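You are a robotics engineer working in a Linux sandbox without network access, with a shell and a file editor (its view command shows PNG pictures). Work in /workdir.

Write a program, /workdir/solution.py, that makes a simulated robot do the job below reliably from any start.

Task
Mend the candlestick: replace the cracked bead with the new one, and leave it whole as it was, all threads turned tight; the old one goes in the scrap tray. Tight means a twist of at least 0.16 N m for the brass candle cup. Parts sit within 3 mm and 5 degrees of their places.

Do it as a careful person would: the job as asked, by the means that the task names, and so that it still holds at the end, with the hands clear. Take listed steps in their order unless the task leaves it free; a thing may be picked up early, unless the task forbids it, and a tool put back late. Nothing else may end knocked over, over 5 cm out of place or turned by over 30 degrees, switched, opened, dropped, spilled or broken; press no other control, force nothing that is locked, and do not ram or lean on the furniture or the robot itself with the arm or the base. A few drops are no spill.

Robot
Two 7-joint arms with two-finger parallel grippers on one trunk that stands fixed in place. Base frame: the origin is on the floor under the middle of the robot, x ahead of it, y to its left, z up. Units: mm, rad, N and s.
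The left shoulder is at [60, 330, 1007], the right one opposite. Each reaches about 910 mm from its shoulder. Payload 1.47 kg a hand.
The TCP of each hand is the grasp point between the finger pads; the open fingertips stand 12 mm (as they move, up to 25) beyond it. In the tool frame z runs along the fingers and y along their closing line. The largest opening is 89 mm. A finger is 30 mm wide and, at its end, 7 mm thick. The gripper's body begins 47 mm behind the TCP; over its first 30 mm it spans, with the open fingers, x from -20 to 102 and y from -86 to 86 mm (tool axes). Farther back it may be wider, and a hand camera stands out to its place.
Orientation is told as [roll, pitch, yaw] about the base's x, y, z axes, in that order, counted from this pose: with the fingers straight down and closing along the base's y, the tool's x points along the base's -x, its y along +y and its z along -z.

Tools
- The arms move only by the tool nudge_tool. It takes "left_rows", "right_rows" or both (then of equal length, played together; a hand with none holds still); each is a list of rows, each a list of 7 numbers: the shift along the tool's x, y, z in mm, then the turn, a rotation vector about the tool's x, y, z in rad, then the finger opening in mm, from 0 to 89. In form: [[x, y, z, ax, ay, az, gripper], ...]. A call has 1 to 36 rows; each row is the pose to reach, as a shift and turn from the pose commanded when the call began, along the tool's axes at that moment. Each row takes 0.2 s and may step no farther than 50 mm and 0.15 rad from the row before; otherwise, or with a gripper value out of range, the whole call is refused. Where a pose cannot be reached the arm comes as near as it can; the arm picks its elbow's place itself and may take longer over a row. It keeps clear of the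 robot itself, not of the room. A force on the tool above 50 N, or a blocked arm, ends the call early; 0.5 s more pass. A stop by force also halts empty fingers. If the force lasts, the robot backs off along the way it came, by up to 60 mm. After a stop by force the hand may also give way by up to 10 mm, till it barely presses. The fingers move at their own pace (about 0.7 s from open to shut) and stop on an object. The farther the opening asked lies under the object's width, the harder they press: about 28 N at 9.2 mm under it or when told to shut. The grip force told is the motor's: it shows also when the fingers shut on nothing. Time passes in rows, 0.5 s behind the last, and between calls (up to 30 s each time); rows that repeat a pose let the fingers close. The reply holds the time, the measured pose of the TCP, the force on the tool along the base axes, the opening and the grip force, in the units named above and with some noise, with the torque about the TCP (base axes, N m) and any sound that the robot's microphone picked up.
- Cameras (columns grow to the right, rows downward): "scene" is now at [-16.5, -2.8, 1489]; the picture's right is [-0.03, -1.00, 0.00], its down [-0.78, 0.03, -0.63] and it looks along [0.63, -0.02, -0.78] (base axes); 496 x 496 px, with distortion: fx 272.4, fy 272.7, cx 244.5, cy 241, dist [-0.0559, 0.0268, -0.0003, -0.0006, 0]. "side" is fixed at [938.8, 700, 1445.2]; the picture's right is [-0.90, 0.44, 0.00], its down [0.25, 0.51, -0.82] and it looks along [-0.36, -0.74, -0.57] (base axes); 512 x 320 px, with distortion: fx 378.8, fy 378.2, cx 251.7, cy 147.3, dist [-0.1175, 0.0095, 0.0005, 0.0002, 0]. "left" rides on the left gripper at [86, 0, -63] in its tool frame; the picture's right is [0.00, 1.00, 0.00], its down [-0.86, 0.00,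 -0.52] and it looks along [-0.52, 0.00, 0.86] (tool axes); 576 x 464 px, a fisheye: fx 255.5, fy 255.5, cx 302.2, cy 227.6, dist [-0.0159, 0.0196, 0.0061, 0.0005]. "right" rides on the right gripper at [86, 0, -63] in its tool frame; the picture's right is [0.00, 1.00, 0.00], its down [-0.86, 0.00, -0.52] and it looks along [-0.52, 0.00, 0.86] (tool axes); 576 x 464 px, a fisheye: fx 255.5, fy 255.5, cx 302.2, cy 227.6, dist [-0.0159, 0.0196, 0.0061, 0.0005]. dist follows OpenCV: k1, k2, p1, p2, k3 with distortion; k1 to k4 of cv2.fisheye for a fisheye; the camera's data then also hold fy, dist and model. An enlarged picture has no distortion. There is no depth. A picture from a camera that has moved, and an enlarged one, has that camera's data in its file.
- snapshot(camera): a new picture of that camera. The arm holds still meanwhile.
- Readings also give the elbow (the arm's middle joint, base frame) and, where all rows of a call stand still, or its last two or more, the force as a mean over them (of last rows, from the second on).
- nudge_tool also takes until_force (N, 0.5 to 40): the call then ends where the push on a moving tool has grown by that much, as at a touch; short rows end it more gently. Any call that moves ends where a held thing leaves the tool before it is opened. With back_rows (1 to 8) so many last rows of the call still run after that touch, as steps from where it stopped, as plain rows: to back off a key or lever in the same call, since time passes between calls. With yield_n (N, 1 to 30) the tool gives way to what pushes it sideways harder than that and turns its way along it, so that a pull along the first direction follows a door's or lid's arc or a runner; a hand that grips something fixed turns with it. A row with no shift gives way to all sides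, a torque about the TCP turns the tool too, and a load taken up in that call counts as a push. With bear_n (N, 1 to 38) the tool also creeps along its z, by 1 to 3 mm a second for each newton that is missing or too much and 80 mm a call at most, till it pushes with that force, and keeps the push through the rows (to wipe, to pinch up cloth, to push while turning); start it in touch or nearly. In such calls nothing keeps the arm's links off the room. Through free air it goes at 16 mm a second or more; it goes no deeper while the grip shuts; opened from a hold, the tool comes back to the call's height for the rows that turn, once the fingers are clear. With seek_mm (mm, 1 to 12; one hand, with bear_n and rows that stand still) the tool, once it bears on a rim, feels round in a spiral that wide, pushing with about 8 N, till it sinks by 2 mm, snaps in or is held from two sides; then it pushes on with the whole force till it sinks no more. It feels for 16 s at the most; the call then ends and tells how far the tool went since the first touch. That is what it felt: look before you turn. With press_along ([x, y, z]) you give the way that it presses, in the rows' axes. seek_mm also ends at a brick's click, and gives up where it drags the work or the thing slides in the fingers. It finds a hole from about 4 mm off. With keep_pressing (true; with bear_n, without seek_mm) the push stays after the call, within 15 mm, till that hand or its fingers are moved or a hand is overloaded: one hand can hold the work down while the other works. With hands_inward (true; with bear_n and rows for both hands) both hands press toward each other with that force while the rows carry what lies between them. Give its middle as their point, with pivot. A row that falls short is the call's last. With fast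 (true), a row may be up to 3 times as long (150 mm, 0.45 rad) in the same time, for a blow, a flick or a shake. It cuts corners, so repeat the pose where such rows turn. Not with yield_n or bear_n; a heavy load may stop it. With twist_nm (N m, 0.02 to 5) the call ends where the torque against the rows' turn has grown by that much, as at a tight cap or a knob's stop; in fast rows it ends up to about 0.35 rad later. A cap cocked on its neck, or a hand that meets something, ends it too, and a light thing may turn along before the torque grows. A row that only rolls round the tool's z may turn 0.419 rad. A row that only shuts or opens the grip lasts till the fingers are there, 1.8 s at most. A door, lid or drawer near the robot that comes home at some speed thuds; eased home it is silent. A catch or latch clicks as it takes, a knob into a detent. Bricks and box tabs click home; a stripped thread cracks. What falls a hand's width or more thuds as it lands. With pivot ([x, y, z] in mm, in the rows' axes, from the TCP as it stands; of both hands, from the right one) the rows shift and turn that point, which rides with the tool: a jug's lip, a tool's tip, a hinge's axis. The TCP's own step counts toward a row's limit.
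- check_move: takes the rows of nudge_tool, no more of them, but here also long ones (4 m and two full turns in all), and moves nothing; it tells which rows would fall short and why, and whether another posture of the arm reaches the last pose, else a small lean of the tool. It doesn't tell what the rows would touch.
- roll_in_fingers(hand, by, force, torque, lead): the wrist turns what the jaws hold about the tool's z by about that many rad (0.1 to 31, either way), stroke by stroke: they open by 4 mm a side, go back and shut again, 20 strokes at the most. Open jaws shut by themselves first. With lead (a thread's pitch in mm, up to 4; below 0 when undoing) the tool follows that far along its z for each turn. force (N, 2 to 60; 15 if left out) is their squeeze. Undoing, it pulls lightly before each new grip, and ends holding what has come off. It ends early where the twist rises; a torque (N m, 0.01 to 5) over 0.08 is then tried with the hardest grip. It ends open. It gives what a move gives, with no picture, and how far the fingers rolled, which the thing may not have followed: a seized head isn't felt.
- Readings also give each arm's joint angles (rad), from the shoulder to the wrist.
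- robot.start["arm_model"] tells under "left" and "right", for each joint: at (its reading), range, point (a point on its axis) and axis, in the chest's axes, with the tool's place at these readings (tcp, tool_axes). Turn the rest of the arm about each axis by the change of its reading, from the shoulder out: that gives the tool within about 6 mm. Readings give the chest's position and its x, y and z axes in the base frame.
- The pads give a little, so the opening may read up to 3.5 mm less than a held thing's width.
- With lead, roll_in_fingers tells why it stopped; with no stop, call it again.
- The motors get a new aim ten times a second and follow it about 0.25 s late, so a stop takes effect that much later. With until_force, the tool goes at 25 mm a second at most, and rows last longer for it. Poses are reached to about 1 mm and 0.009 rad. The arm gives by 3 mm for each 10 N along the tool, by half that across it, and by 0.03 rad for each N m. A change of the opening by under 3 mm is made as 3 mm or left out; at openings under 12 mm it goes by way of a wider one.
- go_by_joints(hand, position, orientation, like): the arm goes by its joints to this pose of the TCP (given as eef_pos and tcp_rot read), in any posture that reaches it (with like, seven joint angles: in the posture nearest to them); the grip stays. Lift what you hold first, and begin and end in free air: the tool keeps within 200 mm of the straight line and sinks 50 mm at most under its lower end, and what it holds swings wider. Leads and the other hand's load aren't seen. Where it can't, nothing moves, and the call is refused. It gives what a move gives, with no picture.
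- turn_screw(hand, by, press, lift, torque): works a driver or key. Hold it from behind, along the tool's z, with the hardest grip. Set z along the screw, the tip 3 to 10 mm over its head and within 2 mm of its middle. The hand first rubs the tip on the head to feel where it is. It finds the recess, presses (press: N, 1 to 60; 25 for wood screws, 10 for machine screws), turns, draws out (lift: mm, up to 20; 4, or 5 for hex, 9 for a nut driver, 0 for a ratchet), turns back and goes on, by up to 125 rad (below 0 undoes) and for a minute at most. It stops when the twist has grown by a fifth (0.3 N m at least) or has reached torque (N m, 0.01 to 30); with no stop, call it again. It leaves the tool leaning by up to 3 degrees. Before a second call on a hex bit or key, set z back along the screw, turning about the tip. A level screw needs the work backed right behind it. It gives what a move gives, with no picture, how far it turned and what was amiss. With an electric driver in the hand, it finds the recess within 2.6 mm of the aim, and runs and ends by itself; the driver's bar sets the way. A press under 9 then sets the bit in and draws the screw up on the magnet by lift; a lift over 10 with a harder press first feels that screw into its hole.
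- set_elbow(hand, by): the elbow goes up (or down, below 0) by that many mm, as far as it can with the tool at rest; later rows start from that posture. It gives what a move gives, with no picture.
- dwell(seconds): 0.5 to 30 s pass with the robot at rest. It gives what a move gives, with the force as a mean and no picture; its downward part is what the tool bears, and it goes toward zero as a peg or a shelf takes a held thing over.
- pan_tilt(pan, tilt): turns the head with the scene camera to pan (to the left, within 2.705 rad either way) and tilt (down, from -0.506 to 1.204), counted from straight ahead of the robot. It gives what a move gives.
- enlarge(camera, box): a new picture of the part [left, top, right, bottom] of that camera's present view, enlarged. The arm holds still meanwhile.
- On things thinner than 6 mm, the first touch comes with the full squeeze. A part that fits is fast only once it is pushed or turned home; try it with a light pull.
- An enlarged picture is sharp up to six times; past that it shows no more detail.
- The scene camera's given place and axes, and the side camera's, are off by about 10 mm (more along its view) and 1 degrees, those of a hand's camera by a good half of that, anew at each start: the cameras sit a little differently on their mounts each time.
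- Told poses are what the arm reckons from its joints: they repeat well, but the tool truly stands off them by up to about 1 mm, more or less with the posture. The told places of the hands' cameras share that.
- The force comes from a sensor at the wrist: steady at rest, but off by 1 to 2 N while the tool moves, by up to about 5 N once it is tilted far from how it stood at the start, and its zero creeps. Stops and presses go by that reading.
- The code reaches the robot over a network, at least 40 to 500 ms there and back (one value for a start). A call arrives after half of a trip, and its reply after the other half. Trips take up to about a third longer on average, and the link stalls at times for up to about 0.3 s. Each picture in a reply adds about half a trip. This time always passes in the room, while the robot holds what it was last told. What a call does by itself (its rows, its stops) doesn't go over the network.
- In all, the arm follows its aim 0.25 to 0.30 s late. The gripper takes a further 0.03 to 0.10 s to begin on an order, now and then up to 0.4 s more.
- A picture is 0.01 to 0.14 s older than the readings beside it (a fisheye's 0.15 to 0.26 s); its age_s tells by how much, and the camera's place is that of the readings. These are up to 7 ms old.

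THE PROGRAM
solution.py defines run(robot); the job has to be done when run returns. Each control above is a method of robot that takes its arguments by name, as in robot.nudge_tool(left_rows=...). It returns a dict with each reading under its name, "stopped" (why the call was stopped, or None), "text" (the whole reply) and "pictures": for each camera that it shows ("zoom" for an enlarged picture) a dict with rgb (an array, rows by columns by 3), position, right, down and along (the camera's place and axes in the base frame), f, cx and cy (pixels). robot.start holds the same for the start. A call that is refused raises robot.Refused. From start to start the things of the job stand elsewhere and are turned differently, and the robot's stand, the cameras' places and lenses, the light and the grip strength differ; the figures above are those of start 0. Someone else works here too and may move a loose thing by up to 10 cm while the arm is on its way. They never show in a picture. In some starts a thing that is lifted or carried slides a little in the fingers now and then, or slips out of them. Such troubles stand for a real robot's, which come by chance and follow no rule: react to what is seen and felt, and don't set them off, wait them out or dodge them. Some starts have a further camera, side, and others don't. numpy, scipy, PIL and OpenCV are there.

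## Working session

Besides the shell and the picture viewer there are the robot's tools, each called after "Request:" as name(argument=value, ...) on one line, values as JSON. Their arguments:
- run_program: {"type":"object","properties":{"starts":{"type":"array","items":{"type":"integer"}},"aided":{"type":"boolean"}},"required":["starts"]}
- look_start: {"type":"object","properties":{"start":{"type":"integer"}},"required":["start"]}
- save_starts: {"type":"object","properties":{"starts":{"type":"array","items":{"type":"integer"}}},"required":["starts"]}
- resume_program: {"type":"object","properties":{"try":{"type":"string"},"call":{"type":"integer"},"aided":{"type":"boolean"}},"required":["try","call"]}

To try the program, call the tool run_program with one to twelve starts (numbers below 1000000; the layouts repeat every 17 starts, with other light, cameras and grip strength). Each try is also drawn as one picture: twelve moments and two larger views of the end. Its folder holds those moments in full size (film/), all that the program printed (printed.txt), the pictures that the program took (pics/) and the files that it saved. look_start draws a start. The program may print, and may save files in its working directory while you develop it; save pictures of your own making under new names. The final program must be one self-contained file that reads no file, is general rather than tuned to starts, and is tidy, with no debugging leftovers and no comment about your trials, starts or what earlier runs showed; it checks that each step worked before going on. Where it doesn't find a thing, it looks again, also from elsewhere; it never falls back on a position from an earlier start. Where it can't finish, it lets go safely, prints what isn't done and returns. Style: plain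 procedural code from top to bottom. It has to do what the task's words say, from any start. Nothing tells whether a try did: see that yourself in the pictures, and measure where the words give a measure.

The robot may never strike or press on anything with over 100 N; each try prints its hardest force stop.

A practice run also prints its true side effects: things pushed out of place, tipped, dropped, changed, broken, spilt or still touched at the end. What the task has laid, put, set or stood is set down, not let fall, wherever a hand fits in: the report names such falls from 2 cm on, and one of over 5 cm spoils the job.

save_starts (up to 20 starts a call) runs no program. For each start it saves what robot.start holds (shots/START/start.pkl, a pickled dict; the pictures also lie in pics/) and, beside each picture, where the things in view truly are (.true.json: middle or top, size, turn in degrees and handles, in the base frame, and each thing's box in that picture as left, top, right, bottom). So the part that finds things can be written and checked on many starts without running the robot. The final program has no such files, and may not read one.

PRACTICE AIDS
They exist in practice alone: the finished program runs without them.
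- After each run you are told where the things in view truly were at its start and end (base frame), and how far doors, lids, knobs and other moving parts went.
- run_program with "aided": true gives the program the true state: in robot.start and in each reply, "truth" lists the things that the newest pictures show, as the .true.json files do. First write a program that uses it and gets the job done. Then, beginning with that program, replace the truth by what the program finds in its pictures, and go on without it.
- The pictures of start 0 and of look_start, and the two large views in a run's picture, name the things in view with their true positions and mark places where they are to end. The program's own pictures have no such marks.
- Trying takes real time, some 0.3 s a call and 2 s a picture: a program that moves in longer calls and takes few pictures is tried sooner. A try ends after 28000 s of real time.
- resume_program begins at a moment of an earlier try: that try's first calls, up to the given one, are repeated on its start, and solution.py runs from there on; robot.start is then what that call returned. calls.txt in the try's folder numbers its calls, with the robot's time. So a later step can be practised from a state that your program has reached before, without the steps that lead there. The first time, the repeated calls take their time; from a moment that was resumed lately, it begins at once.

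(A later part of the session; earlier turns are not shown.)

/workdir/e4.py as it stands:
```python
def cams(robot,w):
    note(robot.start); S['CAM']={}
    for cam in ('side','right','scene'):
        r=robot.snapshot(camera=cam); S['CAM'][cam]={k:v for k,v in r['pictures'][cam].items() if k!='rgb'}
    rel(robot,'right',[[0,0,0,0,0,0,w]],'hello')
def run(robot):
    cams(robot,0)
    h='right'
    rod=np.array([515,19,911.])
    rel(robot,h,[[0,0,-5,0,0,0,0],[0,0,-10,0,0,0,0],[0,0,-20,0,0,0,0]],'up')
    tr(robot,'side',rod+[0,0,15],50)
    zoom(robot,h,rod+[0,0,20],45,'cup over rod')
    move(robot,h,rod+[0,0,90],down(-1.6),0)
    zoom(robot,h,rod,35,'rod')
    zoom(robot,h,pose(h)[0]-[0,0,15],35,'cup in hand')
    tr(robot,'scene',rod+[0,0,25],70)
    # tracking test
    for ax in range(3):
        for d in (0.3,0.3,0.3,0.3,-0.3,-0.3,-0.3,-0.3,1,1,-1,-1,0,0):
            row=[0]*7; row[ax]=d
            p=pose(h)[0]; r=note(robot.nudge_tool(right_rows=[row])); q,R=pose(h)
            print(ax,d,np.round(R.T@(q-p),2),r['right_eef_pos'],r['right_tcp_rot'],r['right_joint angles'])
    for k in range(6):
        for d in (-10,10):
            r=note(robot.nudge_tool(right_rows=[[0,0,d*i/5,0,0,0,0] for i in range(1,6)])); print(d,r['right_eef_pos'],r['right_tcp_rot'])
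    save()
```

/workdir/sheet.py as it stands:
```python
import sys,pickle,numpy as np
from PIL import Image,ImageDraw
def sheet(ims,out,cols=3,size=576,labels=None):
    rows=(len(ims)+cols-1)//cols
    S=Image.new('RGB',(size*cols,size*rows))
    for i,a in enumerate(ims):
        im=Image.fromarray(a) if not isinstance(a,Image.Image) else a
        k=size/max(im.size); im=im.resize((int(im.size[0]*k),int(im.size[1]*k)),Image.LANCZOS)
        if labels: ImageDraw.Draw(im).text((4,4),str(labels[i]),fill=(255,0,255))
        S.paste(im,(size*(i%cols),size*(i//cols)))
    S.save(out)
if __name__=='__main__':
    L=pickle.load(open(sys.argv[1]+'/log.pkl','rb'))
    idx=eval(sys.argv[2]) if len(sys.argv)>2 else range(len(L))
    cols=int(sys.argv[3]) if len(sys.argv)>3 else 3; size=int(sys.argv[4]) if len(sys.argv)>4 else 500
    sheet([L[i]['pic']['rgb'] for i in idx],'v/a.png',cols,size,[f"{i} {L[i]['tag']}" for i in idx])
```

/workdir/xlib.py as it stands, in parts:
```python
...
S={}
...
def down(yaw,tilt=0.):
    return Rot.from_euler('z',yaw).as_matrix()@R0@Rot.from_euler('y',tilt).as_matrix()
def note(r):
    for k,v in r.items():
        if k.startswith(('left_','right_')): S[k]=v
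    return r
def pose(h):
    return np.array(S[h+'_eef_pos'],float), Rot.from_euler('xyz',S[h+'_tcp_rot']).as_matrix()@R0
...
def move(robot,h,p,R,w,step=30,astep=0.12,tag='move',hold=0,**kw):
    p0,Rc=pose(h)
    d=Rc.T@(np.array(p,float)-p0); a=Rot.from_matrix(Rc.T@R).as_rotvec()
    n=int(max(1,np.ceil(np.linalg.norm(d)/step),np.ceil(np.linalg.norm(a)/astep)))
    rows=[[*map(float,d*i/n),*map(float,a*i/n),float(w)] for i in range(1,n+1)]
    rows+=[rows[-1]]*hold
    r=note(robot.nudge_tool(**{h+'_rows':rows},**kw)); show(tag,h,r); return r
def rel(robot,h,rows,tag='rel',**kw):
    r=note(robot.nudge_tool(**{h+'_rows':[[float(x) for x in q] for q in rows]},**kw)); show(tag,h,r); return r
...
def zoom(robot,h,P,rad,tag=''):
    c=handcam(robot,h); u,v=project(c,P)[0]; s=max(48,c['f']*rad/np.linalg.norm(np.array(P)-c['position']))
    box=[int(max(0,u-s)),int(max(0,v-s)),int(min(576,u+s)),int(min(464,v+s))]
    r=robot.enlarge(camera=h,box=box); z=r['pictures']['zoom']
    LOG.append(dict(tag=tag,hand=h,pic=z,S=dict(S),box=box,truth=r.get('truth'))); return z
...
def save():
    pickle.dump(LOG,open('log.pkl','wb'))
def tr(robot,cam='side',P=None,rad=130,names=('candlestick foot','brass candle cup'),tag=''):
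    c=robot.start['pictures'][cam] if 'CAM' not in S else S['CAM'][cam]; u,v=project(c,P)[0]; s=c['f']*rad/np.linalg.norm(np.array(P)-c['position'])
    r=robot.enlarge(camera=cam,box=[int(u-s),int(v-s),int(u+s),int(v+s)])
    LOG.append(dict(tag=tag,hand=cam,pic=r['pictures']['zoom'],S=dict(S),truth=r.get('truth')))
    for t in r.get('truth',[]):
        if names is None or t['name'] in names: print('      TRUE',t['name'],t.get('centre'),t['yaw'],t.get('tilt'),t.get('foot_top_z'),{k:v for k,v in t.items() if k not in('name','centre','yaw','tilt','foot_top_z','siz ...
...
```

Request:
resume_program(try="006_start0", call=55, aided=true)

```text
start 0: the program crashed; ended at 218 s after 6 calls; force stops 0; side effects: cs cup is still touched; picture: runs/007_start0/film.png
truly, at the start (base frame, mm): candlestick foot middle [513.0, 20.0, 825.0], turned 160.0 degrees; blue glass bead middle [513.0, 20.0, 783.0], turned 160.0 degrees; brass spacer middle [513.0, 20.0, 804.0], turned 160.0 degrees; green glass bead middle [513.0, 20.0, 824.0], turned 160.0 degrees; new bead middle [784.0, 175.0, 759.0], turned -131.0 degrees; red glass bead middle [513.0, 20.0, 882.0], turned 160.0 degrees; brass drip pan middle [513.0, 20.0, 902.0], turned 160.0 degrees; brass candle cup middle [513.0, 20.0, 920.0], turned 160.0 degrees; cracked bead middle [513.0, 20.0, 854.0], turned 160.0 degrees; scrap tray top [590.0, -138.0, 744.0], turned -135.0 degrees
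truly, at the end (base frame, mm): candlestick foot middle [515.0, 19.0, 825.0], turned 164.0 degrees; blue glass bead middle [515.0, 19.0, 783.0], turned 164.0 degrees; brass spacer middle [515.0, 19.0, 804.0], turned 164.0 degrees; green glass bead middle [515.0, 19.0, 824.0], turned 164.0 degrees; new bead middle [784.0, 175.0, 759.0], turned -131.0 degrees; red glass bead middle [515.0, 19.0, 882.0], turned 164.0 degrees; brass drip pan middle [516.0, 19.0, 902.0], turned 166.0 degrees; brass candle cup middle [514.0, 19.0, 950.0], turned 57.0 degrees; cracked bead middle [515.0, 19.0, 854.0], turned 164.0 degrees; scrap tray top [590.0, -138.0, 744.0], turned -135.0 degrees; scrap tray middle [590.0, -138.0, 754.0], turned -135.0 degrees; repair tray middle [726.0, 193.0, 746.0], turned -131.0 degrees; leaflet middle [922.0, -36.0, 873.0], turned -134.0 degrees
hello t 216.3 [514.4, 18.6, 946.8] [-0.004, -0.005, 0.74] F [0.1, 0.1, -0.8] T [-0.02, 0.02, 0.01] w 27.6 g 27.8 q [0.089, 0.44, 0.689, 1.63, -0.302, 1.175, -3.032]   []
up t 217.7 [514.8, 19.3, 967.2] [-0.004, -0.005, 0.74] F [-0.1, 0.2, -0.8] T [-0.02, -0.01, 0.01] w 27.6 g 27.9 q [0.091, 0.426, 0.696, 1.587, -0.29, 1.227, -3.04]   []
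      TRUE candlestick foot [515.0, 19.0, 825.0] 164.0 0 [740.0, 911.0] {}
      TRUE brass candle cup [514.0, 19.0, 950.0] 57.0 0 [931.0, 969.0] {}
Traceback (most recent call last):
  File "solution.py", line 75, in run
    zoom(robot,h,rod+[0,0,20],45,'cup over rod')
    ~~~~^^^^^^^^^^^^^^^^^^^^^^^^^^^^^^^^^^^^^^^^
  File "solution.py", line 44, in zoom
    c=handcam(robot,h); u,v=project(c,P)[0]; s=max(48,c['f']*rad/np.linalg.norm(np.array(P)-c['position']))
  File "solution.py", line 40, in handcam
    c={k:v for k,v in robot.start['pictures'][h].items() if k!='rgb'}
                      ~~~~~~~~~~~~~~~~~~~~~~~^^^
KeyError: 'right'
```

```bash
cd /workdir; d=$(ls -d runs/* | tail -1); cat $d/printed.txt | cut -c1-200 | grep -v "^left_"; python3 sheet.py $d "range(len(L))" 3 576
```

```text
hello t 216.3 [514.4, 18.6, 946.8] [-0.004, -0.005, 0.74] F [0.1, 0.1, -0.8] T [-0.02, 0.02, 0.01] w 27.6 g 27.8 q [0.089, 0.44, 0.689, 1.63, -0.302, 1.175, -3.032]   []
up t 217.7 [514.8, 19.3, 967.2] [-0.004, -0.005, 0.74] F [-0.1, 0.2, -0.8] T [-0.02, -0.01, 0.01] w 27.6 g 27.9 q [0.091, 0.426, 0.696, 1.587, -0.29, 1.227, -3.04]   []
      TRUE candlestick foot [515.0, 19.0, 825.0] 164.0 0 [740.0, 911.0] {}
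      TRUE brass candle cup [514.0, 19.0, 950.0] 57.0 0 [931.0, 969.0] {}
Traceback (most recent call last):
  File "solution.py", line 75, in run
    zoom(robot,h,rod+[0,0,20],45,'cup over rod')
    ~~~~^^^^^^^^^^^^^^^^^^^^^^^^^^^^^^^^^^^^^^^^
  File "solution.py", line 44, in zoom
    c=handcam(robot,h); u,v=project(c,P)[0]; s=max(48,c['f']*rad/np.linalg.norm(np.array(P)-c['position']))
  File "solution.py", line 40, in handcam
    c={k:v for k,v in robot.start['pictures'][h].items() if k!='rgb'}
                      ~~~~~~~~~~~~~~~~~~~~~~~^^^
KeyError: 'right'Traceback (most recent call last):
  File "/workdir/sheet.py", line 13, in <module>
    L=pickle.load(open(sys.argv[1]+'/log.pkl','rb'))
                  ~~~~^^^^^^^^^^^^^^^^^^^^^^^^^^^^^
FileNotFoundError: [Errno 2] No such file or directory: 'runs/007_start0/log.pkl'
```

View /workdir/v/a.png

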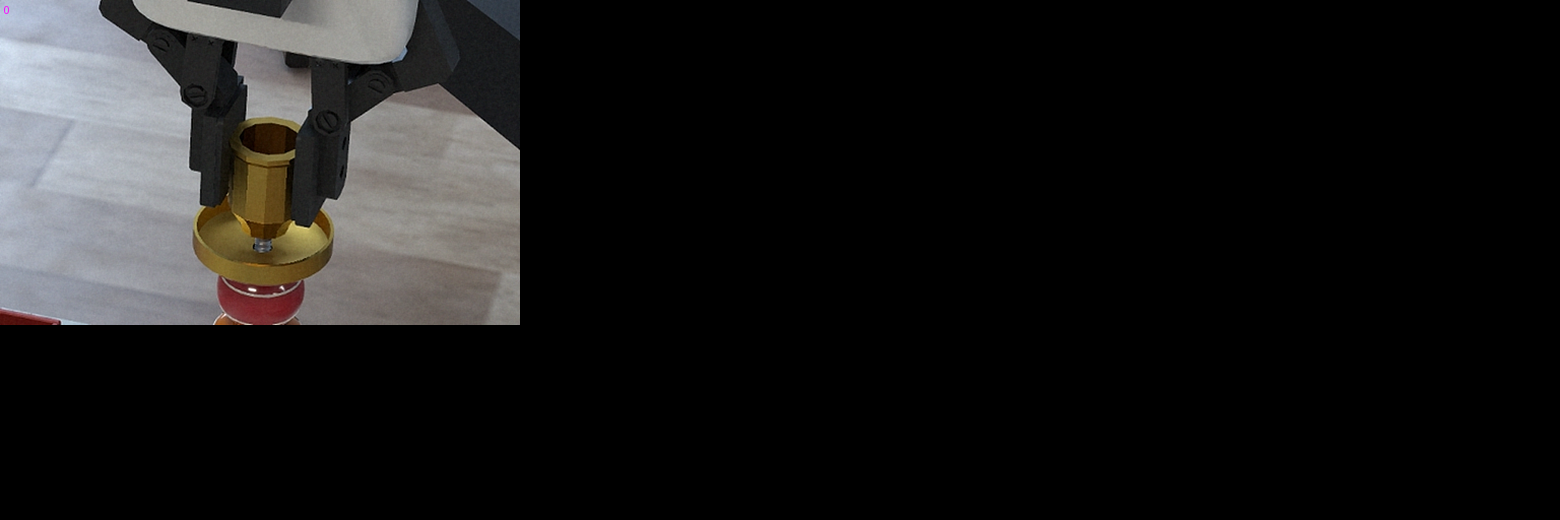

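```bash
cd /workdir; python3 - <<'E'
s=open('xlib.py').read()
s=s.replace("""    c={k:v for k,v in robot.start['pictures'][h].items() if k!='rgb'}
    if 'CAM' in S: c=dict(S['CAM'][h])""","""    c=dict(S['CAM'][h]) if 'CAM' in S else {k:v for k,v in robot.start['pictures'][h].items() if k!='rgb'}""")
open('xlib.py','w').write(s)
E
cat xlib.py e4.py > solution.py
```

```text
(no output)
```

Request:
resume_program(try="006_start0", call=55, aided=true)

```text
start 0: the program ran to its end; ended at 283 s after 65 calls; force stops 0; side effects: cs cup is still touched; picture: runs/008_start0/film.png
truly, at the start (base frame, mm): candlestick foot middle [513.0, 20.0, 825.0], turned 160.0 degrees; blue glass bead middle [513.0, 20.0, 783.0], turned 160.0 degrees; brass spacer middle [513.0, 20.0, 804.0], turned 160.0 degrees; green glass bead middle [513.0, 20.0, 824.0], turned 160.0 degrees; new bead middle [784.0, 175.0, 759.0], turned -131.0 degrees; red glass bead middle [513.0, 20.0, 882.0], turned 160.0 degrees; brass drip pan middle [513.0, 20.0, 902.0], turned 160.0 degrees; brass candle cup middle [513.0, 20.0, 920.0], turned 160.0 degrees; cracked bead middle [513.0, 20.0, 854.0], turned 160.0 degrees; scrap tray top [590.0, -138.0, 744.0], turned -135.0 degrees
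truly, at the end (base frame, mm): candlestick foot middle [515.0, 19.0, 825.0], turned 164.0 degrees; blue glass bead middle [515.0, 19.0, 783.0], turned 164.0 degrees; brass spacer middle [515.0, 19.0, 804.0], turned 164.0 degrees; green glass bead middle [515.0, 19.0, 824.0], turned 164.0 degrees; new bead middle [784.0, 175.0, 759.0], turned -131.0 degrees; red glass bead middle [515.0, 19.0, 882.0], turned 164.0 degrees; brass drip pan middle [516.0, 19.0, 902.0], turned 166.0 degrees; brass candle cup middle [515.0, 19.0, 983.0], turned -77.0 degrees; cracked bead middle [515.0, 19.0, 854.0], turned 164.0 degrees; scrap tray top [590.0, -138.0, 744.0], turned -135.0 degrees; scrap tray middle [590.0, -138.0, 754.0], turned -135.0 degrees; repair tray middle [726.0, 193.0, 746.0], turned -131.0 degrees; leaflet middle [922.0, -36.0, 873.0], turned -134.0 degrees
1, 1.307, -0.806]
1 0 [-0.1  0.   0.1] [514.7, 18.4, 1001.2] [-0.001, -0.002, -1.597] [0.354, 0.358, 0.37, 1.504, -0.131, 1.307, -0.806]
1 0 [0. 0. 0.] [514.7, 18.4, 1001.2] [-0.001, -0.002, -1.597] [0.354, 0.358, 0.37, 1.504, -0.131, 1.307, -0.806]
2 0.3 [0. 0. 0.] [514.7, 18.4, 1001.2] [-0.001, -0.002, -1.597] [0.354, 0.358, 0.37, 1.504, -0.131, 1.307, -0.806]
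2 0.3 [0. 0. 0.] [514.7, 18.4, 1001.2] [-0.001, -0.002, -1.597] [0.354, 0.358, 0.37, 1.504, -0.131, 1.307, -0.806]
2 0.3 [0.  0.  0.3] [514.7, 18.4, 1000.9] [-0.001, -0.002, -1.597] [0.354, 0.358, 0.37, 1.504, -0.131, 1.306, -0.806]
2 0.3 [ 0.1 -0.2  0.8] [514.5, 18.5, 1000.1] [-0.001, -0.002, -1.597] [0.354, 0.358, 0.37, 1.506, -0.131, 1.304, -0.806]
2 -0.3 [-0.  -0.  -0.1] [514.5, 18.5, 1000.2] [-0.001, -0.002, -1.597] [0.354, 0.358, 0.37, 1.506, -0.131, 1.304, -0.806]
2 -0.3 [ 0.   0.1 -0.8] [514.6, 18.5, 1001.0] [-0.001, -0.002, -1.597] [0.354, 0.358, 0.37, 1.504, -0.131, 1.306, -0.806]
2 -0.3 [ 0.   0.1 -0.1] [514.7, 18.5, 1001.1] [-0.001, -0.002, -1.597] [0.354, 0.358, 0.37, 1.504, -0.131, 1.306, -0.806]
2 -0.3 [0. 0. 0.] [514.7, 18.5, 1001.1] [-0.001, -0.002, -1.597] [0.354, 0.358, 0.37, 1.504, -0.131, 1.306, -0.806]
2 1 [0.  0.  0.2] [514.7, 18.5, 1000.9] [-0.001, -0.002, -1.597] [0.354, 0.358, 0.37, 1.504, -0.131, 1.306, -0.806]
2 1 [-0.09  0.1   1.9 ] [514.8, 18.4, 999.0] [-0.001, -0.002, -1.597] [0.354, 0.36, 0.37, 1.508, -0.131, 1.302, -0.806]
2 -1 [ 0.19 -0.31 -1.1 ] [514.5, 18.6, 1000.1] [-0.001, -0.002, -1.597] [0.354, 0.358, 0.37, 1.506, -0.131, 1.304, -0.806]
2 -1 [-0.2  0.2 -1.4] [514.7, 18.4, 1001.5] [-0.001, -0.002, -1.597] [0.354, 0.358, 0.37, 1.504, -0.131, 1.307, -0.806]
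2 0 [0.  0.  0.1] [514.7, 18.4, 1001.4] [-0.001, -0.002, -1.597] [0.354, 0.358, 0.37, 1.504, -0.131, 1.307, -0.806]
2 0 [0. 0. 0.] [514.7, 18.4, 1001.4] [-0.001, -0.002, -1.597] [0.354, 0.358, 0.37, 1.504, -0.131, 1.307, -0.806]
-10 [514.6, 18.1, 1011.5] [-0.001, 0.0, -1.597]
10 [514.4, 18.5, 1001.1] [-0.003, -0.002, -1.597]
-10 [514.5, 18.1, 1011.4] [-0.001, 0.0, -1.597]
10 [514.3, 18.4, 1000.7] [-0.003, -0.002, -1.597]
-10 [514.3, 18.3, 1011.2] [-0.001, -0.002, -1.597]
10 [514.4, 18.4, 1001.1] [-0.003, -0.002, -1.597]
-10 [514.2, 18.5, 1011.1] [-0.001, 0.0, -1.597]
10 [514.6, 18.7, 1001.2] [-0.001, -0.002, -1.597]
-10 [514.6, 18.3, 1011.3] [-0.001, 0.0, -1.597]
10 [514.7, 18.6, 1000.9] [-0.003, -0.002, -1.597]
-10 [514.4, 18.5, 1011.7] [-0.001, 0.0, -1.597]
10 [514.5, 18.6, 1001.1] [-0.003, -0.002, -1.597]
```

```bash
cd /workdir; d=$(ls -d runs/* | tail -1); cat $d/printed.txt | cut -c1-200 | grep -v "^left_"; python3 sheet.py $d "range(len(L))" 3 576
```

```text
hello t 216.3 [514.4, 18.6, 946.8] [-0.004, -0.005, 0.74] F [0.1, 0.1, -0.8] T [-0.01, 0.02, 0.01] w 27.6 g 28.2 q [0.089, 0.44, 0.689, 1.63, -0.302, 1.175, -3.032]   []
up t 217.7 [515.0, 19.5, 966.9] [-0.004, -0.005, 0.74] F [-0.1, 0.2, -0.8] T [-0.02, -0.01, 0.01] w 27.6 g 28.0 q [0.091, 0.426, 0.696, 1.587, -0.29, 1.227, -3.04]   []
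      TRUE candlestick foot [515.0, 19.0, 825.0] 164.0 0 [740.0, 911.0] {}
      TRUE brass candle cup [514.0, 19.0, 950.0] 57.0 0 [930.0, 969.0] {}
move t 222.9 [514.6, 18.7, 1001.0] [-0.001, -0.002, -1.599] F [0.0, 0.0, -0.6] T [0.01, 0.0, 0.01] w 27.6 g 27.7 q [0.354, 0.358, 0.37, 1.506, -0.131, 1.306, -0.805]   []
      TRUE candlestick foot [515.0, 19.0, 825.0] 164.0 0 [740.0, 911.0] {}
      TRUE brass candle cup [514.0, 19.0, 983.0] -77.0 0 [964.0, 1002.0] {}
0 0.3 [0.  0.  0.2] [514.6, 18.7, 1000.8] [-0.001, -0.002, -1.597] [0.354, 0.358, 0.37, 1.506, -0.131, 1.306, -0.806]
0 0.3 [0. 0. 0.] [514.6, 18.7, 1000.8] [-0.001, -0.002, -1.597] [0.354, 0.358, 0.37, 1.506, -0.131, 1.306, -0.806]
0 0.3 [ 1.   -0.13 -0.9 ] [514.5, 19.7, 1001.7] [-0.001, -0.002, -1.597] [0.356, 0.36, 0.372, 1.501, -0.131, 1.309, -0.805]
0 0.3 [-0.3   0.11  0.1 ] [514.6, 19.4, 1001.6] [-0.001, -0.002, -1.597] [0.356, 0.36, 0.37, 1.501, -0.131, 1.309, -0.805]
0 -0.3 [0. 0. 0.] [514.6, 19.4, 1001.6] [-0.001, -0.002, -1.597] [0.356, 0.36, 0.37, 1.501, -0.131, 1.309, -0.805]
0 -0.3 [0. 0. 0.] [514.6, 19.4, 1001.6] [-0.001, -0.002, -1.597] [0.356, 0.36, 0.37, 1.501, -0.131, 1.309, -0.805]
0 -0.3 [-1.1   0.03  0.3 ] [514.6, 18.3, 1001.3] [-0.001, -0.002, -1.597] [0.354, 0.358, 0.37, 1.504, -0.131, 1.307, -0.806]
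0 -0.3 [ 0.2  -0.11 -0.  ] [514.5, 18.5, 1001.3] [-0.001, -0.002, -1.597] [0.354, 0.358, 0.37, 1.504, -0.131, 1.307, -0.806]
0 1 [ 1.   -0.13  0.6 ] [514.4, 19.5, 1000.7] [-0.001, -0.002, -1.597] [0.356, 0.36, 0.37, 1.503, -0.133, 1.307, -0.805]
0 1 [ 0.9  -0.02 -0.9 ] [514.4, 20.4, 1001.6] [-0.001, -0.002, -1.597] [0.358, 0.363, 0.372, 1.496, -0.133, 1.311, -0.803]
0 -1 [-1.    0.03  0.4 ] [514.4, 19.4, 1001.2] [-0.001, -0.002, -1.597] [0.356, 0.36, 0.37, 1.501, -0.131, 1.307, -0.805]
0 -1 [-1.   -0.07  0.  ] [514.3, 18.4, 1001.2] [-0.001, -0.002, -1.597] [0.354, 0.358, 0.37, 1.504, -0.131, 1.306, -0.806]
0 0 [ 0.1 -0.  -0. ] [514.3, 18.5, 1001.2] [-0.001, -0.002, -1.597] [0.354, 0.358, 0.37, 1.504, -0.131, 1.306, -0.806]
0 0 [0. 0. 0.] [514.3, 18.5, 1001.2] [-0.001, -0.002, -1.597] [0.354, 0.358, 0.37, 1.504, -0.131, 1.306, -0.806]
1 0.3 [0. 0. 0.] [514.3, 18.5, 1001.2] [-0.001, -0.002, -1.597] [0.354, 0.358, 0.37, 1.504, -0.131, 1.306, -0.806]
1 0.3 [0. 0. 0.] [514.3, 18.5, 1001.2] [-0.001, -0.002, -1.597] [0.354, 0.358, 0.37, 1.504, -0.131, 1.306, -0.806]
1 0.3 [ 0.13  1.3  -0.5 ] [515.6, 18.6, 1001.7] [-0.001, -0.002, -1.597] [0.354, 0.361, 0.37, 1.499, -0.131, 1.309, -0.808]
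1 0.3 [-0.1 -0.1  0.1] [515.5, 18.5, 1001.6] [-0.001, -0.002, -1.597] [0.354, 0.36, 0.37, 1.499, -0.131, 1.309, -0.808]
1 -0.3 [ 0.1 -0.  -0. ] [515.5, 18.6, 1001.6] [-0.001, -0.002, -1.597] [0.354, 0.36, 0.37, 1.499, -0.131, 1.309, -0.808]
1 -0.3 [0. 0. 0.] [515.5, 18.6, 1001.6] [-0.001, -0.002, -1.597] [0.354, 0.36, 0.37, 1.499, -0.131, 1.309, -0.808]
1 -0.3 [-0.13 -1.1   0.2 ] [514.4, 18.5, 1001.4] [-0.001, -0.002, -1.597] [0.354, 0.358, 0.37, 1.504, -0.131, 1.307, -0.806]
1 -0.3 [0.  0.  0.1] [514.4, 18.5, 1001.3] [-0.001, -0.002, -1.597] [0.354, 0.358, 0.37, 1.504, -0.131, 1.307, -0.806]
1 1 [0.03 1.3  0.4 ] [515.7, 18.5, 1000.9] [-0.001, -0.002, -1.597] [0.354, 0.361, 0.37, 1.501, -0.131, 1.307, -0.808]
1 1 [-0.07  1.   -0.9 ] [516.7, 18.4, 1001.8] [-0.001, 0.0, -1.597] [0.354, 0.363, 0.37, 1.494, -0.133, 1.311, -0.808]
1 -1 [-0.03 -1.1   0.3 ] [515.6, 18.4, 1001.5] [-0.001, -0.002, -1.597] [0.354, 0.361, 0.37, 1.499, -0.133, 1.309, -0.808]
1 -1 [ 0.08 -0.9   0.2 ] [514.7, 18.5, 1001.3] [-0.001, -0.002, -1.597] [0.354, 0.358, 0.37, 1.504, -0.131, 1.307, -0.806]
1 0 [-0.1  0.   0.1] [514.7, 18.4, 1001.2] [-0.001, -0.002, -1.597] [0.354, 0.358, 0.37, 1.504, -0.131, 1.307, -0.806]
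1 0 [0. 0. 0.] [514.7, 18.4, 1001.2] [-0.001, -0.002, -1.597] [0.354, 0.358, 0.37, 1.504, -0.131, 1.307, -0.806]
2 0.3 [0. 0. 0.] [514.7, 18.4, 1001.2] [-0.001, -0.002, -1.597] [0.354, 0.358, 0.37, 1.504, -0.131, 1.307, -0.806]
2 0.3 [0. 0. 0.] [514.7, 18.4, 1001.2] [-0.001, -0.002, -1.597] [0.354, 0.358, 0.37, 1.504, -0.131, 1.307, -0.806]
2 0.3 [0.  0.  0.3] [514.7, 18.4, 1000.9] [-0.001, -0.002, -1.597] [0.354, 0.358, 0.37, 1.504, -0.131, 1.306, -0.806]
2 0.3 [ 0.1 -0.2  0.8] [514.5, 18.5, 1000.1] [-0.001, -0.002, -1.597] [0.354, 0.358, 0.37, 1.506, -0.131, 1.304, -0.806]
2 -0.3 [-0.  -0.  -0.1] [514.5, 18.5, 1000.2] [-0.001, -0.002, -1.597] [0.354, 0.358, 0.37, 1.506, -0.131, 1.304, -0.806]
2 -0.3 [ 0.   0.1 -0.8] [514.6, 18.5, 1001.0] [-0.001, -0.002, -1.597] [0.354, 0.358, 0.37, 1.504, -0.131, 1.306, -0.806]
2 -0.3 [ 0.   0.1 -0.1] [514.7, 18.5, 1001.1] [-0.001, -0.002, -1.597] [0.354, 0.358, 0.37, 1.504, -0.131, 1.306, -0.806]
2 -0.3 [0. 0. 0.] [514.7, 18.5, 1001.1] [-0.001, -0.002, -1.597] [0.354, 0.358, 0.37, 1.504, -0.131, 1.306, -0.806]
2 1 [0.  0.  0.2] [514.7, 18.5, 1000.9] [-0.001, -0.002, -1.597] [0.354, 0.358, 0.37, 1.504, -0.131, 1.306, -0.806]
2 1 [-0.09  0.1   1.9 ] [514.8, 18.4, 999.0] [-0.001, -0.002, -1.597] [0.354, 0.36, 0.37, 1.508, -0.131, 1.302, -0.806]
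2 -1 [ 0.19 -0.31 -1.1 ] [514.5, 18.6, 1000.1] [-0.001, -0.002, -1.597] [0.354, 0.358, 0.37, 1.506, -0.131, 1.304, -0.806]
2 -1 [-0.2  0.2 -1.4] [514.7, 18.4, 1001.5] [-0.001, -0.002, -1.597] [0.354, 0.358, 0.37, 1.504, -0.131, 1.307, -0.806]
2 0 [0.  0.  0.1] [514.7, 18.4, 1001.4] [-0.001, -0.002, -1.597] [0.354, 0.358, 0.37, 1.504, -0.131, 1.307, -0.806]
2 0 [0. 0. 0.] [514.7, 18.4, 1001.4] [-0.001, -0.002, -1.597] [0.354, 0.358, 0.37, 1.504, -0.131, 1.307, -0.806]
-10 [514.6, 18.1, 1011.5] [-0.001, 0.0, -1.597]
10 [514.4, 18.5, 1001.1] [-0.003, -0.002, -1.597]
-10 [514.5, 18.1, 1011.4] [-0.001, 0.0, -1.597]
10 [514.3, 18.4, 1000.7] [-0.003, -0.002, -1.597]
-10 [514.3, 18.3, 1011.2] [-0.001, -0.002, -1.597]
10 [514.4, 18.4, 1001.1] [-0.003, -0.002, -1.597]
-10 [514.2, 18.5, 1011.1] [-0.001, 0.0, -1.597]
10 [514.6, 18.7, 1001.2] [-0.001, -0.002, -1.597]
-10 [514.6, 18.3, 1011.3] [-0.001, 0.0, -1.597]
10 [514.7, 18.6, 1000.9] [-0.003, -0.002, -1.597]
-10 [514.4, 18.5, 1011.7] [-0.001, 0.0, -1.597]
10 [514.5, 18.6, 1001.1] [-0.003, -0.002, -1.597]
```

View /workdir/v/a.png

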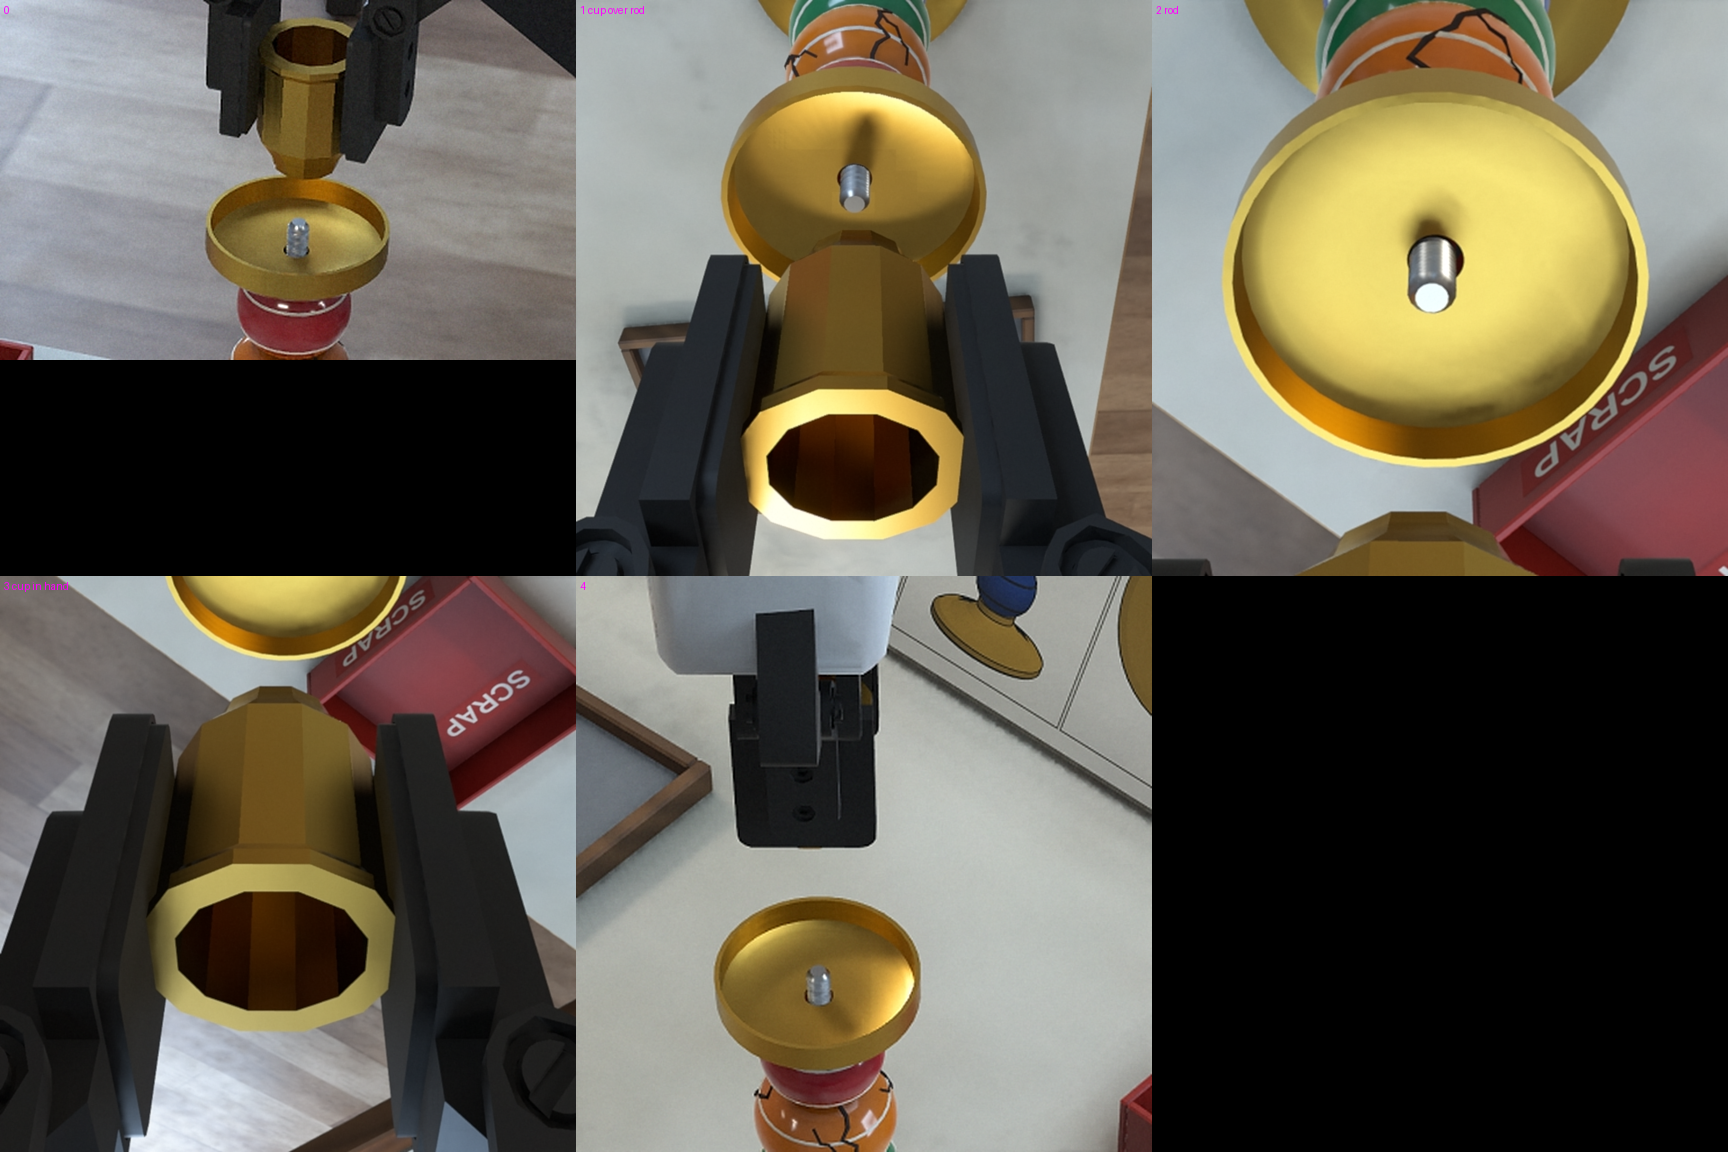

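```bash
cd /workdir; cat > e5.py <<'E'
def cams(robot,w):
    note(robot.start); S['CAM']={}
    for cam in ('side','right','scene','left'):
        r=robot.snapshot(camera=cam); S['CAM'][cam]={k:v for k,v in r['pictures'][cam].items() if k!='rgb'}
    rel(robot,'right',[[0,0,0,0,0,0,w]],'hello')
def tipof(w): return 12+13*np.sqrt(max(0,1-(w/89)**2))
def run(robot):
    cams(robot,0)
    h='right'; R=down(-1.6)
    rod=np.array([514.6,18.8,911.])
    move(robot,'left',[415,130,1050],down(-0.8,-0.6),89)
    move(robot,'left',[415,130,935],down(-0.8,-1.03),89)
    move(robot,h,rod+[0,0,55],down(0.),0)
    for z in (755,790,830,865,900,940): zoom(robot,'left',[*rod[:2],z],55 if z<760 else 35,'side %d'%z)
    spots=[np.array(s,float) for s in ([620,-20,740],[690,-30,740],[640,50,740])]
    def lay(spot,zt,w):
        move(robot,h,[*rod[:2],1000],R,0)
        move(robot,h,[*spot[:2],1000],R,0)
        move(robot,h,[*spot[:2],zt+8],R,0)
        move(robot,h,[*spot[:2],zt-4],R,0,step=1.5,until_force=2,tag='touch')
        rel(robot,h,[[0,0,0,0,0,0,w]],'open')
        p=pose(h)[0]
        move(robot,h,p+[0,0,60],R,w); zoom(robot,h,spot+[0,0,15],40,'laid')
        move(robot,h,[*spot[:2],1000],R,w)
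        tr(robot,'scene',spot,50,None if 0 else ('brass candle cup','brass drip pan','red glass bead','candlestick foot'))
    lay(spots[0],740+37,45)
    for name,zt,bot,w,spot in (('pan',919,895,70,spots[1]),('red',897,869,50,spots[2]),('cracked',868,840,54,np.array([590,-138,744.]))):
        move(robot,h,[*rod[:2],1000],R,w)
        move(robot,h,[*rod[:2],960],R,w); zoom(robot,h,rod-[0,0,15],40,name+' on rod')
        move(robot,h,[*rod[:2],zt],R,w,step=8,until_force=5)
        rel(robot,h,[[0,0,0,0,0,0,0]],'grip')
        zoom(robot,h,pose(h)[0]-[0,0,15],40,name+' gripped')
        zoom(robot,'left',pose(h)[0]+[0,0,10],55,name+' gripped')
        move(robot,h,[*rod[:2],zt+(911-bot)+10],R,0,step=5,tag='lift')
        zoom(robot,h,pose(h)[0]-[0,0,25],40,name+' lifted')
        zoom(robot,'left',pose(h)[0]-[0,0,25],40,name+' lifted')
        lay(spot,spot[2]+zt-bot,w)
    move(robot,h,[*rod[:2],1000],R,50)
    move(robot,h,[*rod[:2],950],R,50); zoom(robot,h,rod-[0,0,30],50,'bare'); zoom(robot,'left',rod-[0,0,40],55,'bare')
    save()
E
cat xlib.py e5.py > solution.py; tail -1 runs/008_start0/calls.txt
```

```text
120 283.2 s nudge_tool
```

Request:
resume_program(try="008_start0", call=120, aided=true)

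```text
start 0: the program ran to its end; ended at 389 s after 84 calls; force stops 0; side effects: none; picture: runs/009_start0/film.png
truly, at the start (base frame, mm): candlestick foot middle [513.0, 20.0, 825.0], turned 160.0 degrees; blue glass bead middle [513.0, 20.0, 783.0], turned 160.0 degrees; brass spacer middle [513.0, 20.0, 804.0], turned 160.0 degrees; green glass bead middle [513.0, 20.0, 824.0], turned 160.0 degrees; new bead middle [784.0, 175.0, 759.0], turned -131.0 degrees; red glass bead middle [513.0, 20.0, 882.0], turned 160.0 degrees; brass drip pan middle [513.0, 20.0, 902.0], turned 160.0 degrees; brass candle cup middle [513.0, 20.0, 920.0], turned 160.0 degrees; cracked bead middle [513.0, 20.0, 854.0], turned 160.0 degrees; scrap tray top [590.0, -138.0, 744.0], turned -135.0 degrees
truly, at the end (base frame, mm): candlestick foot middle [515.0, 19.0, 825.0], turned 164.0 degrees; blue glass bead middle [515.0, 19.0, 783.0], turned 164.0 degrees; brass spacer middle [515.0, 19.0, 804.0], turned 164.0 degrees; green glass bead middle [515.0, 19.0, 824.0], turned 164.0 degrees; new bead middle [784.0, 175.0, 759.0], turned -131.0 degrees; red glass bead middle [641.0, 52.0, 753.0], turned 163.0 degrees; brass drip pan middle [690.0, -30.0, 748.0], turned 165.0 degrees; brass candle cup middle [620.0, -20.0, 759.0], turned -77.0 degrees; cracked bead middle [592.0, -139.0, 758.0], turned 163.0 degrees; scrap tray top [590.0, -138.0, 744.0], turned -135.0 degrees; scrap tray middle [590.0, -138.0, 754.0], turned -135.0 degrees; repair tray middle [726.0, 193.0, 746.0], turned -131.0 degrees; leaflet middle [922.0, -36.0, 873.0], turned -134.0 degrees
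73]   []
grip t 367.4 [514.5, 18.6, 868.7] [0.005, 0.001, -1.594] F [0.4, 0.0, 0.2] T [0.02, 0.07, 0.01] w 36.3 g 28.4 q [0.611, 0.438, 0.052, 1.751, -0.03, 0.949, -0.873]   []
lift t 372.0 [515.2, 19.0, 949.4] [-0.001, 0.002, -1.602] F [0.2, -0.3, -0.2] T [0.05, 0.03, 0.01] w 36.3 g 28.1 q [0.6, 0.361, 0.063, 1.621, -0.021, 1.159, -0.871]   []
move t 373.7 [514.7, 18.5, 999.6] [-0.004, 0.001, -1.604] F [0.1, -0.1, -0.4] T [0.03, 0.01, 0.01] w 36.3 g 27.7 q [0.595, 0.339, 0.07, 1.511, -0.021, 1.293, -0.871]   []
move t 375.6 [589.9, -137.3, 1000.3] [-0.002, 0.0, -1.601] F [0.2, 0.0, -0.4] T [0.03, 0.03, 0.0] w 36.3 g 27.5 q [0.365, 0.304, -0.019, 1.557, 0.007, 1.283, -1.196]   []
move t 378.0 [591.5, -138.3, 780.9] [0.004, 0.0, -1.6] F [0.1, -0.2, -0.6] T [0.04, 0.03, 0.01] w 36.3 g 27.5 q [0.38, 0.559, -0.037, 1.841, 0.026, 0.738, -1.211]   []
touch t 380.3 [591.1, -138.9, 772.7] [0.004, -0.002, -1.6] F [-0.2, -0.2, 0.5] T [0.04, 0.0, 0.01] w 36.3 g 27.9 q [0.379, 0.574, -0.037, 1.845, 0.026, 0.723, -1.211] STOP stopped in row 8 (right hand): the force on the tool changed by as much as was asked; the commanded pose now lies on the row's line, as far along as the tool got []
     ["stopped in row 8 (right hand): the force on the tool changed by as much as was asked; the commanded pose now lies on the row's line, as far along as the tool got"]
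open t 381.8 [591.1, -138.9, 772.7] [0.004, -0.002, -1.6] F [-0.1, -0.2, 0.3] T [0.03, -0.01, 0.01] w 54.3 g 0.0 q [0.379, 0.574, -0.037, 1.845, 0.026, 0.723, -1.211]   []
move t 383.1 [590.7, -138.8, 832.6] [-0.005, 0.0, -1.601] F [0.4, 0.1, 0.0] T [-0.01, 0.07, 0.0] w 54.3 g 0.1 q [0.372, 0.469, -0.031, 1.813, 0.019, 0.864, -1.208]   []
move t 385.3 [589.5, -138.2, 999.3] [0.0, 0.0, -1.597] F [0.4, 0.0, -0.3] T [0.01, 0.05, 0.0] w 54.3 g 0.1 q [0.36, 0.3, -0.016, 1.564, 0.005, 1.278, -1.199]   []
      TRUE candlestick foot [515.0, 19.0, 825.0] 164.0 0 [740.0, 911.0] {}
      TRUE red glass bead [641.0, 52.0, 753.0] 163.0 0 [740.0, 766.0] {}
      TRUE brass drip pan [690.0, -30.0, 748.0] 165.0 0 [740.0, 755.0] {}
      TRUE brass candle cup [620.0, -20.0, 759.0] -77.0 0 [740.0, 778.0] {}
move t 387.5 [514.9, 18.9, 1000.8] [0.001, -0.001, -1.599] F [0.5, 0.0, 0.5] T [0.01, 0.06, 0.0] w 49.5 g 0.0 q [0.571, 0.339, 0.103, 1.51, -0.037, 1.295, -0.864]   []
move t 388.7 [515.0, 19.0, 949.6] [0.0, 0.0, -1.597] F [0.5, -0.1, 0.5] T [0.04, 0.07, 0.01] w 49.5 g 0.0 q [0.565, 0.361, 0.106, 1.623, -0.042, 1.159, -0.862]   []
```

```bash
cd /workdir; d=$(ls -d runs/* | tail -1); cat $d/printed.txt | sed 's/ q \[[^]]*\]//' | cut -c1-200 | grep -v "^left_" | grep -v "^move.*  \[\]"; python3 sheet.py $d "range(6)" 3 576
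```

```text
hello t 285.3 [514.4, 18.8, 1001.5] [-0.002, -0.002, -1.597] F [-0.1, -0.1, -0.3] T [0.02, -0.01, 0.01] w 27.6 g 27.8   []
touch t 304.9 [619.8, -20.6, 776.8] [0.0, -0.002, -1.596] F [0.5, 0.0, 0.8] T [0.04, 0.01, 0.02] w 27.6 g 28.8 STOP stopped in row 8 (right hand): the force on the tool changed by as much as was asked
     ["stopped in row 8 (right hand): the force on the tool changed by as much as was asked; the commanded pose now lies on the row's line, as far along as the tool got"]
open t 306.0 [619.6, -20.6, 776.6] [0.0, -0.002, -1.604] F [0.1, -0.1, 1.0] T [0.03, 0.02, 0.01] w 45.3 g 0.0   []
      TRUE candlestick foot [515.0, 19.0, 825.0] 164.0 0 [740.0, 911.0] {}
      TRUE red glass bead [515.0, 19.0, 882.0] 164.0 0 [869.0, 895.0] {}
      TRUE brass drip pan [516.0, 19.0, 902.0] 166.0 0 [895.0, 910.0] {}
      TRUE brass candle cup [620.0, -20.0, 759.0] -77.0 0 [740.0, 778.0] {}
grip t 316.9 [514.5, 18.6, 918.3] [-0.004, -0.005, -1.606] F [-0.1, 0.0, 0.9] T [0.0, -0.01, 0.01] w 50.4 g 28.4   []
lift t 319.4 [515.0, 18.0, 945.6] [0.004, 0.002, -1.597] F [0.0, 0.4, -0.3] T [-0.06, 0.0, 0.01] w 50.4 g 28.6   []
     ['right hand out of reach, approached as far as the arm can: row 7 (row 7: the arm is stretched; short by 25.0 mm and 0.0 rad)']
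touch t 328.3 [689.5, -30.3, 763.5] [0.0, 0.0, -1.602] F [0.1, 0.0, 0.8] T [-0.03, 0.08, 0.01] w 50.4 g 27.8 STOP stopped in row 9 (right hand): the force on the tool changed by as much as was asked; 
     ["stopped in row 9 (right hand): the force on the tool changed by as much as was asked; the commanded pose now lies on the row's line, as far along as the tool got"]
open t 329.4 [688.7, -30.2, 763.4] [0.0, 0.0, -1.602] F [0.1, 0.0, 0.5] T [-0.01, 0.02, 0.01] w 69.6 g 0.0   []
     ['right hand out of reach, approached as far as the arm can: row 5 (row 5: the arm is stretched; short by 26.0 mm and 0.0 rad)']
      TRUE candlestick foot [515.0, 19.0, 825.0] 164.0 0 [740.0, 911.0] {}
      TRUE red glass bead [515.0, 19.0, 882.0] 164.0 0 [869.0, 895.0] {}
      TRUE brass drip pan [690.0, -30.0, 748.0] 165.0 0 [740.0, 755.0] {}
      TRUE brass candle cup [620.0, -20.0, 759.0] -77.0 0 [740.0, 778.0] {}
grip t 341.3 [514.3, 17.8, 896.8] [0.0, -0.002, -1.602] F [0.2, -0.2, 0.7] T [0.02, 0.03, 0.01] w 31.5 g 27.4   []
lift t 344.8 [514.5, 19.2, 949.1] [0.0, -0.002, -1.602] F [0.0, 0.1, -0.3] T [-0.01, 0.01, 0.01] w 31.5 g 27.9   []
     ['right hand out of reach, approached as far as the arm can: row 5 (row 5: the arm is stretched; short by 15.0 mm and 0.0 rad)']
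touch t 353.2 [640.5, 50.4, 767.5] [0.003, 0.004, -1.602] F [0.5, 0.0, 0.7] T [0.03, 0.04, 0.01] w 31.5 g 27.9 STOP stopped in row 8 (right hand): the force on the tool changed by as much as was asked
     ["stopped in row 8 (right hand): the force on the tool changed by as much as was asked; the commanded pose now lies on the row's line, as far along as the tool got"]
open t 354.4 [640.5, 50.3, 767.4] [0.003, 0.004, -1.602] F [0.3, -0.1, 0.4] T [0.04, 0.04, 0.01] w 49.5 g 0.2   []
     ['right hand out of reach, approached as far as the arm can: row 5 (row 5: the arm is stretched; short by 10.0 mm and 0.0 rad)']
      TRUE candlestick foot [515.0, 19.0, 825.0] 164.0 0 [740.0, 911.0] {}
      TRUE red glass bead [641.0, 52.0, 753.0] 163.0 0 [740.0, 766.0] {}
      TRUE brass drip pan [690.0, -30.0, 748.0] 165.0 0 [740.0, 755.0] {}
      TRUE brass candle cup [620.0, -20.0, 759.0] -77.0 0 [740.0, 778.0] {}
grip t 367.4 [514.5, 18.6, 868.7] [0.005, 0.001, -1.594] F [0.4, 0.0, 0.2] T [0.02, 0.07, 0.01] w 36.3 g 28.4   []
lift t 372.0 [515.2, 19.0, 949.4] [-0.001, 0.002, -1.602] F [0.2, -0.3, -0.2] T [0.05, 0.03, 0.01] w 36.3 g 28.1   []
touch t 380.3 [591.1, -138.9, 772.7] [0.004, -0.002, -1.6] F [-0.2, -0.2, 0.5] T [0.04, 0.0, 0.01] w 36.3 g 27.9 STOP stopped in row 8 (right hand): the force on the tool changed by as much as was ask
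     ["stopped in row 8 (right hand): the force on the tool changed by as much as was asked; the commanded pose now lies on the row's line, as far along as the tool got"]
open t 381.8 [591.1, -138.9, 772.7] [0.004, -0.002, -1.6] F [-0.1, -0.2, 0.3] T [0.03, -0.01, 0.01] w 54.3 g 0.0   []
      TRUE candlestick foot [515.0, 19.0, 825.0] 164.0 0 [740.0, 911.0] {}
      TRUE red glass bead [641.0, 52.0, 753.0] 163.0 0 [740.0, 766.0] {}
      TRUE brass drip pan [690.0, -30.0, 748.0] 165.0 0 [740.0, 755.0] {}
      TRUE brass candle cup [620.0, -20.0, 759.0] -77.0 0 [740.0, 778.0] {}
```

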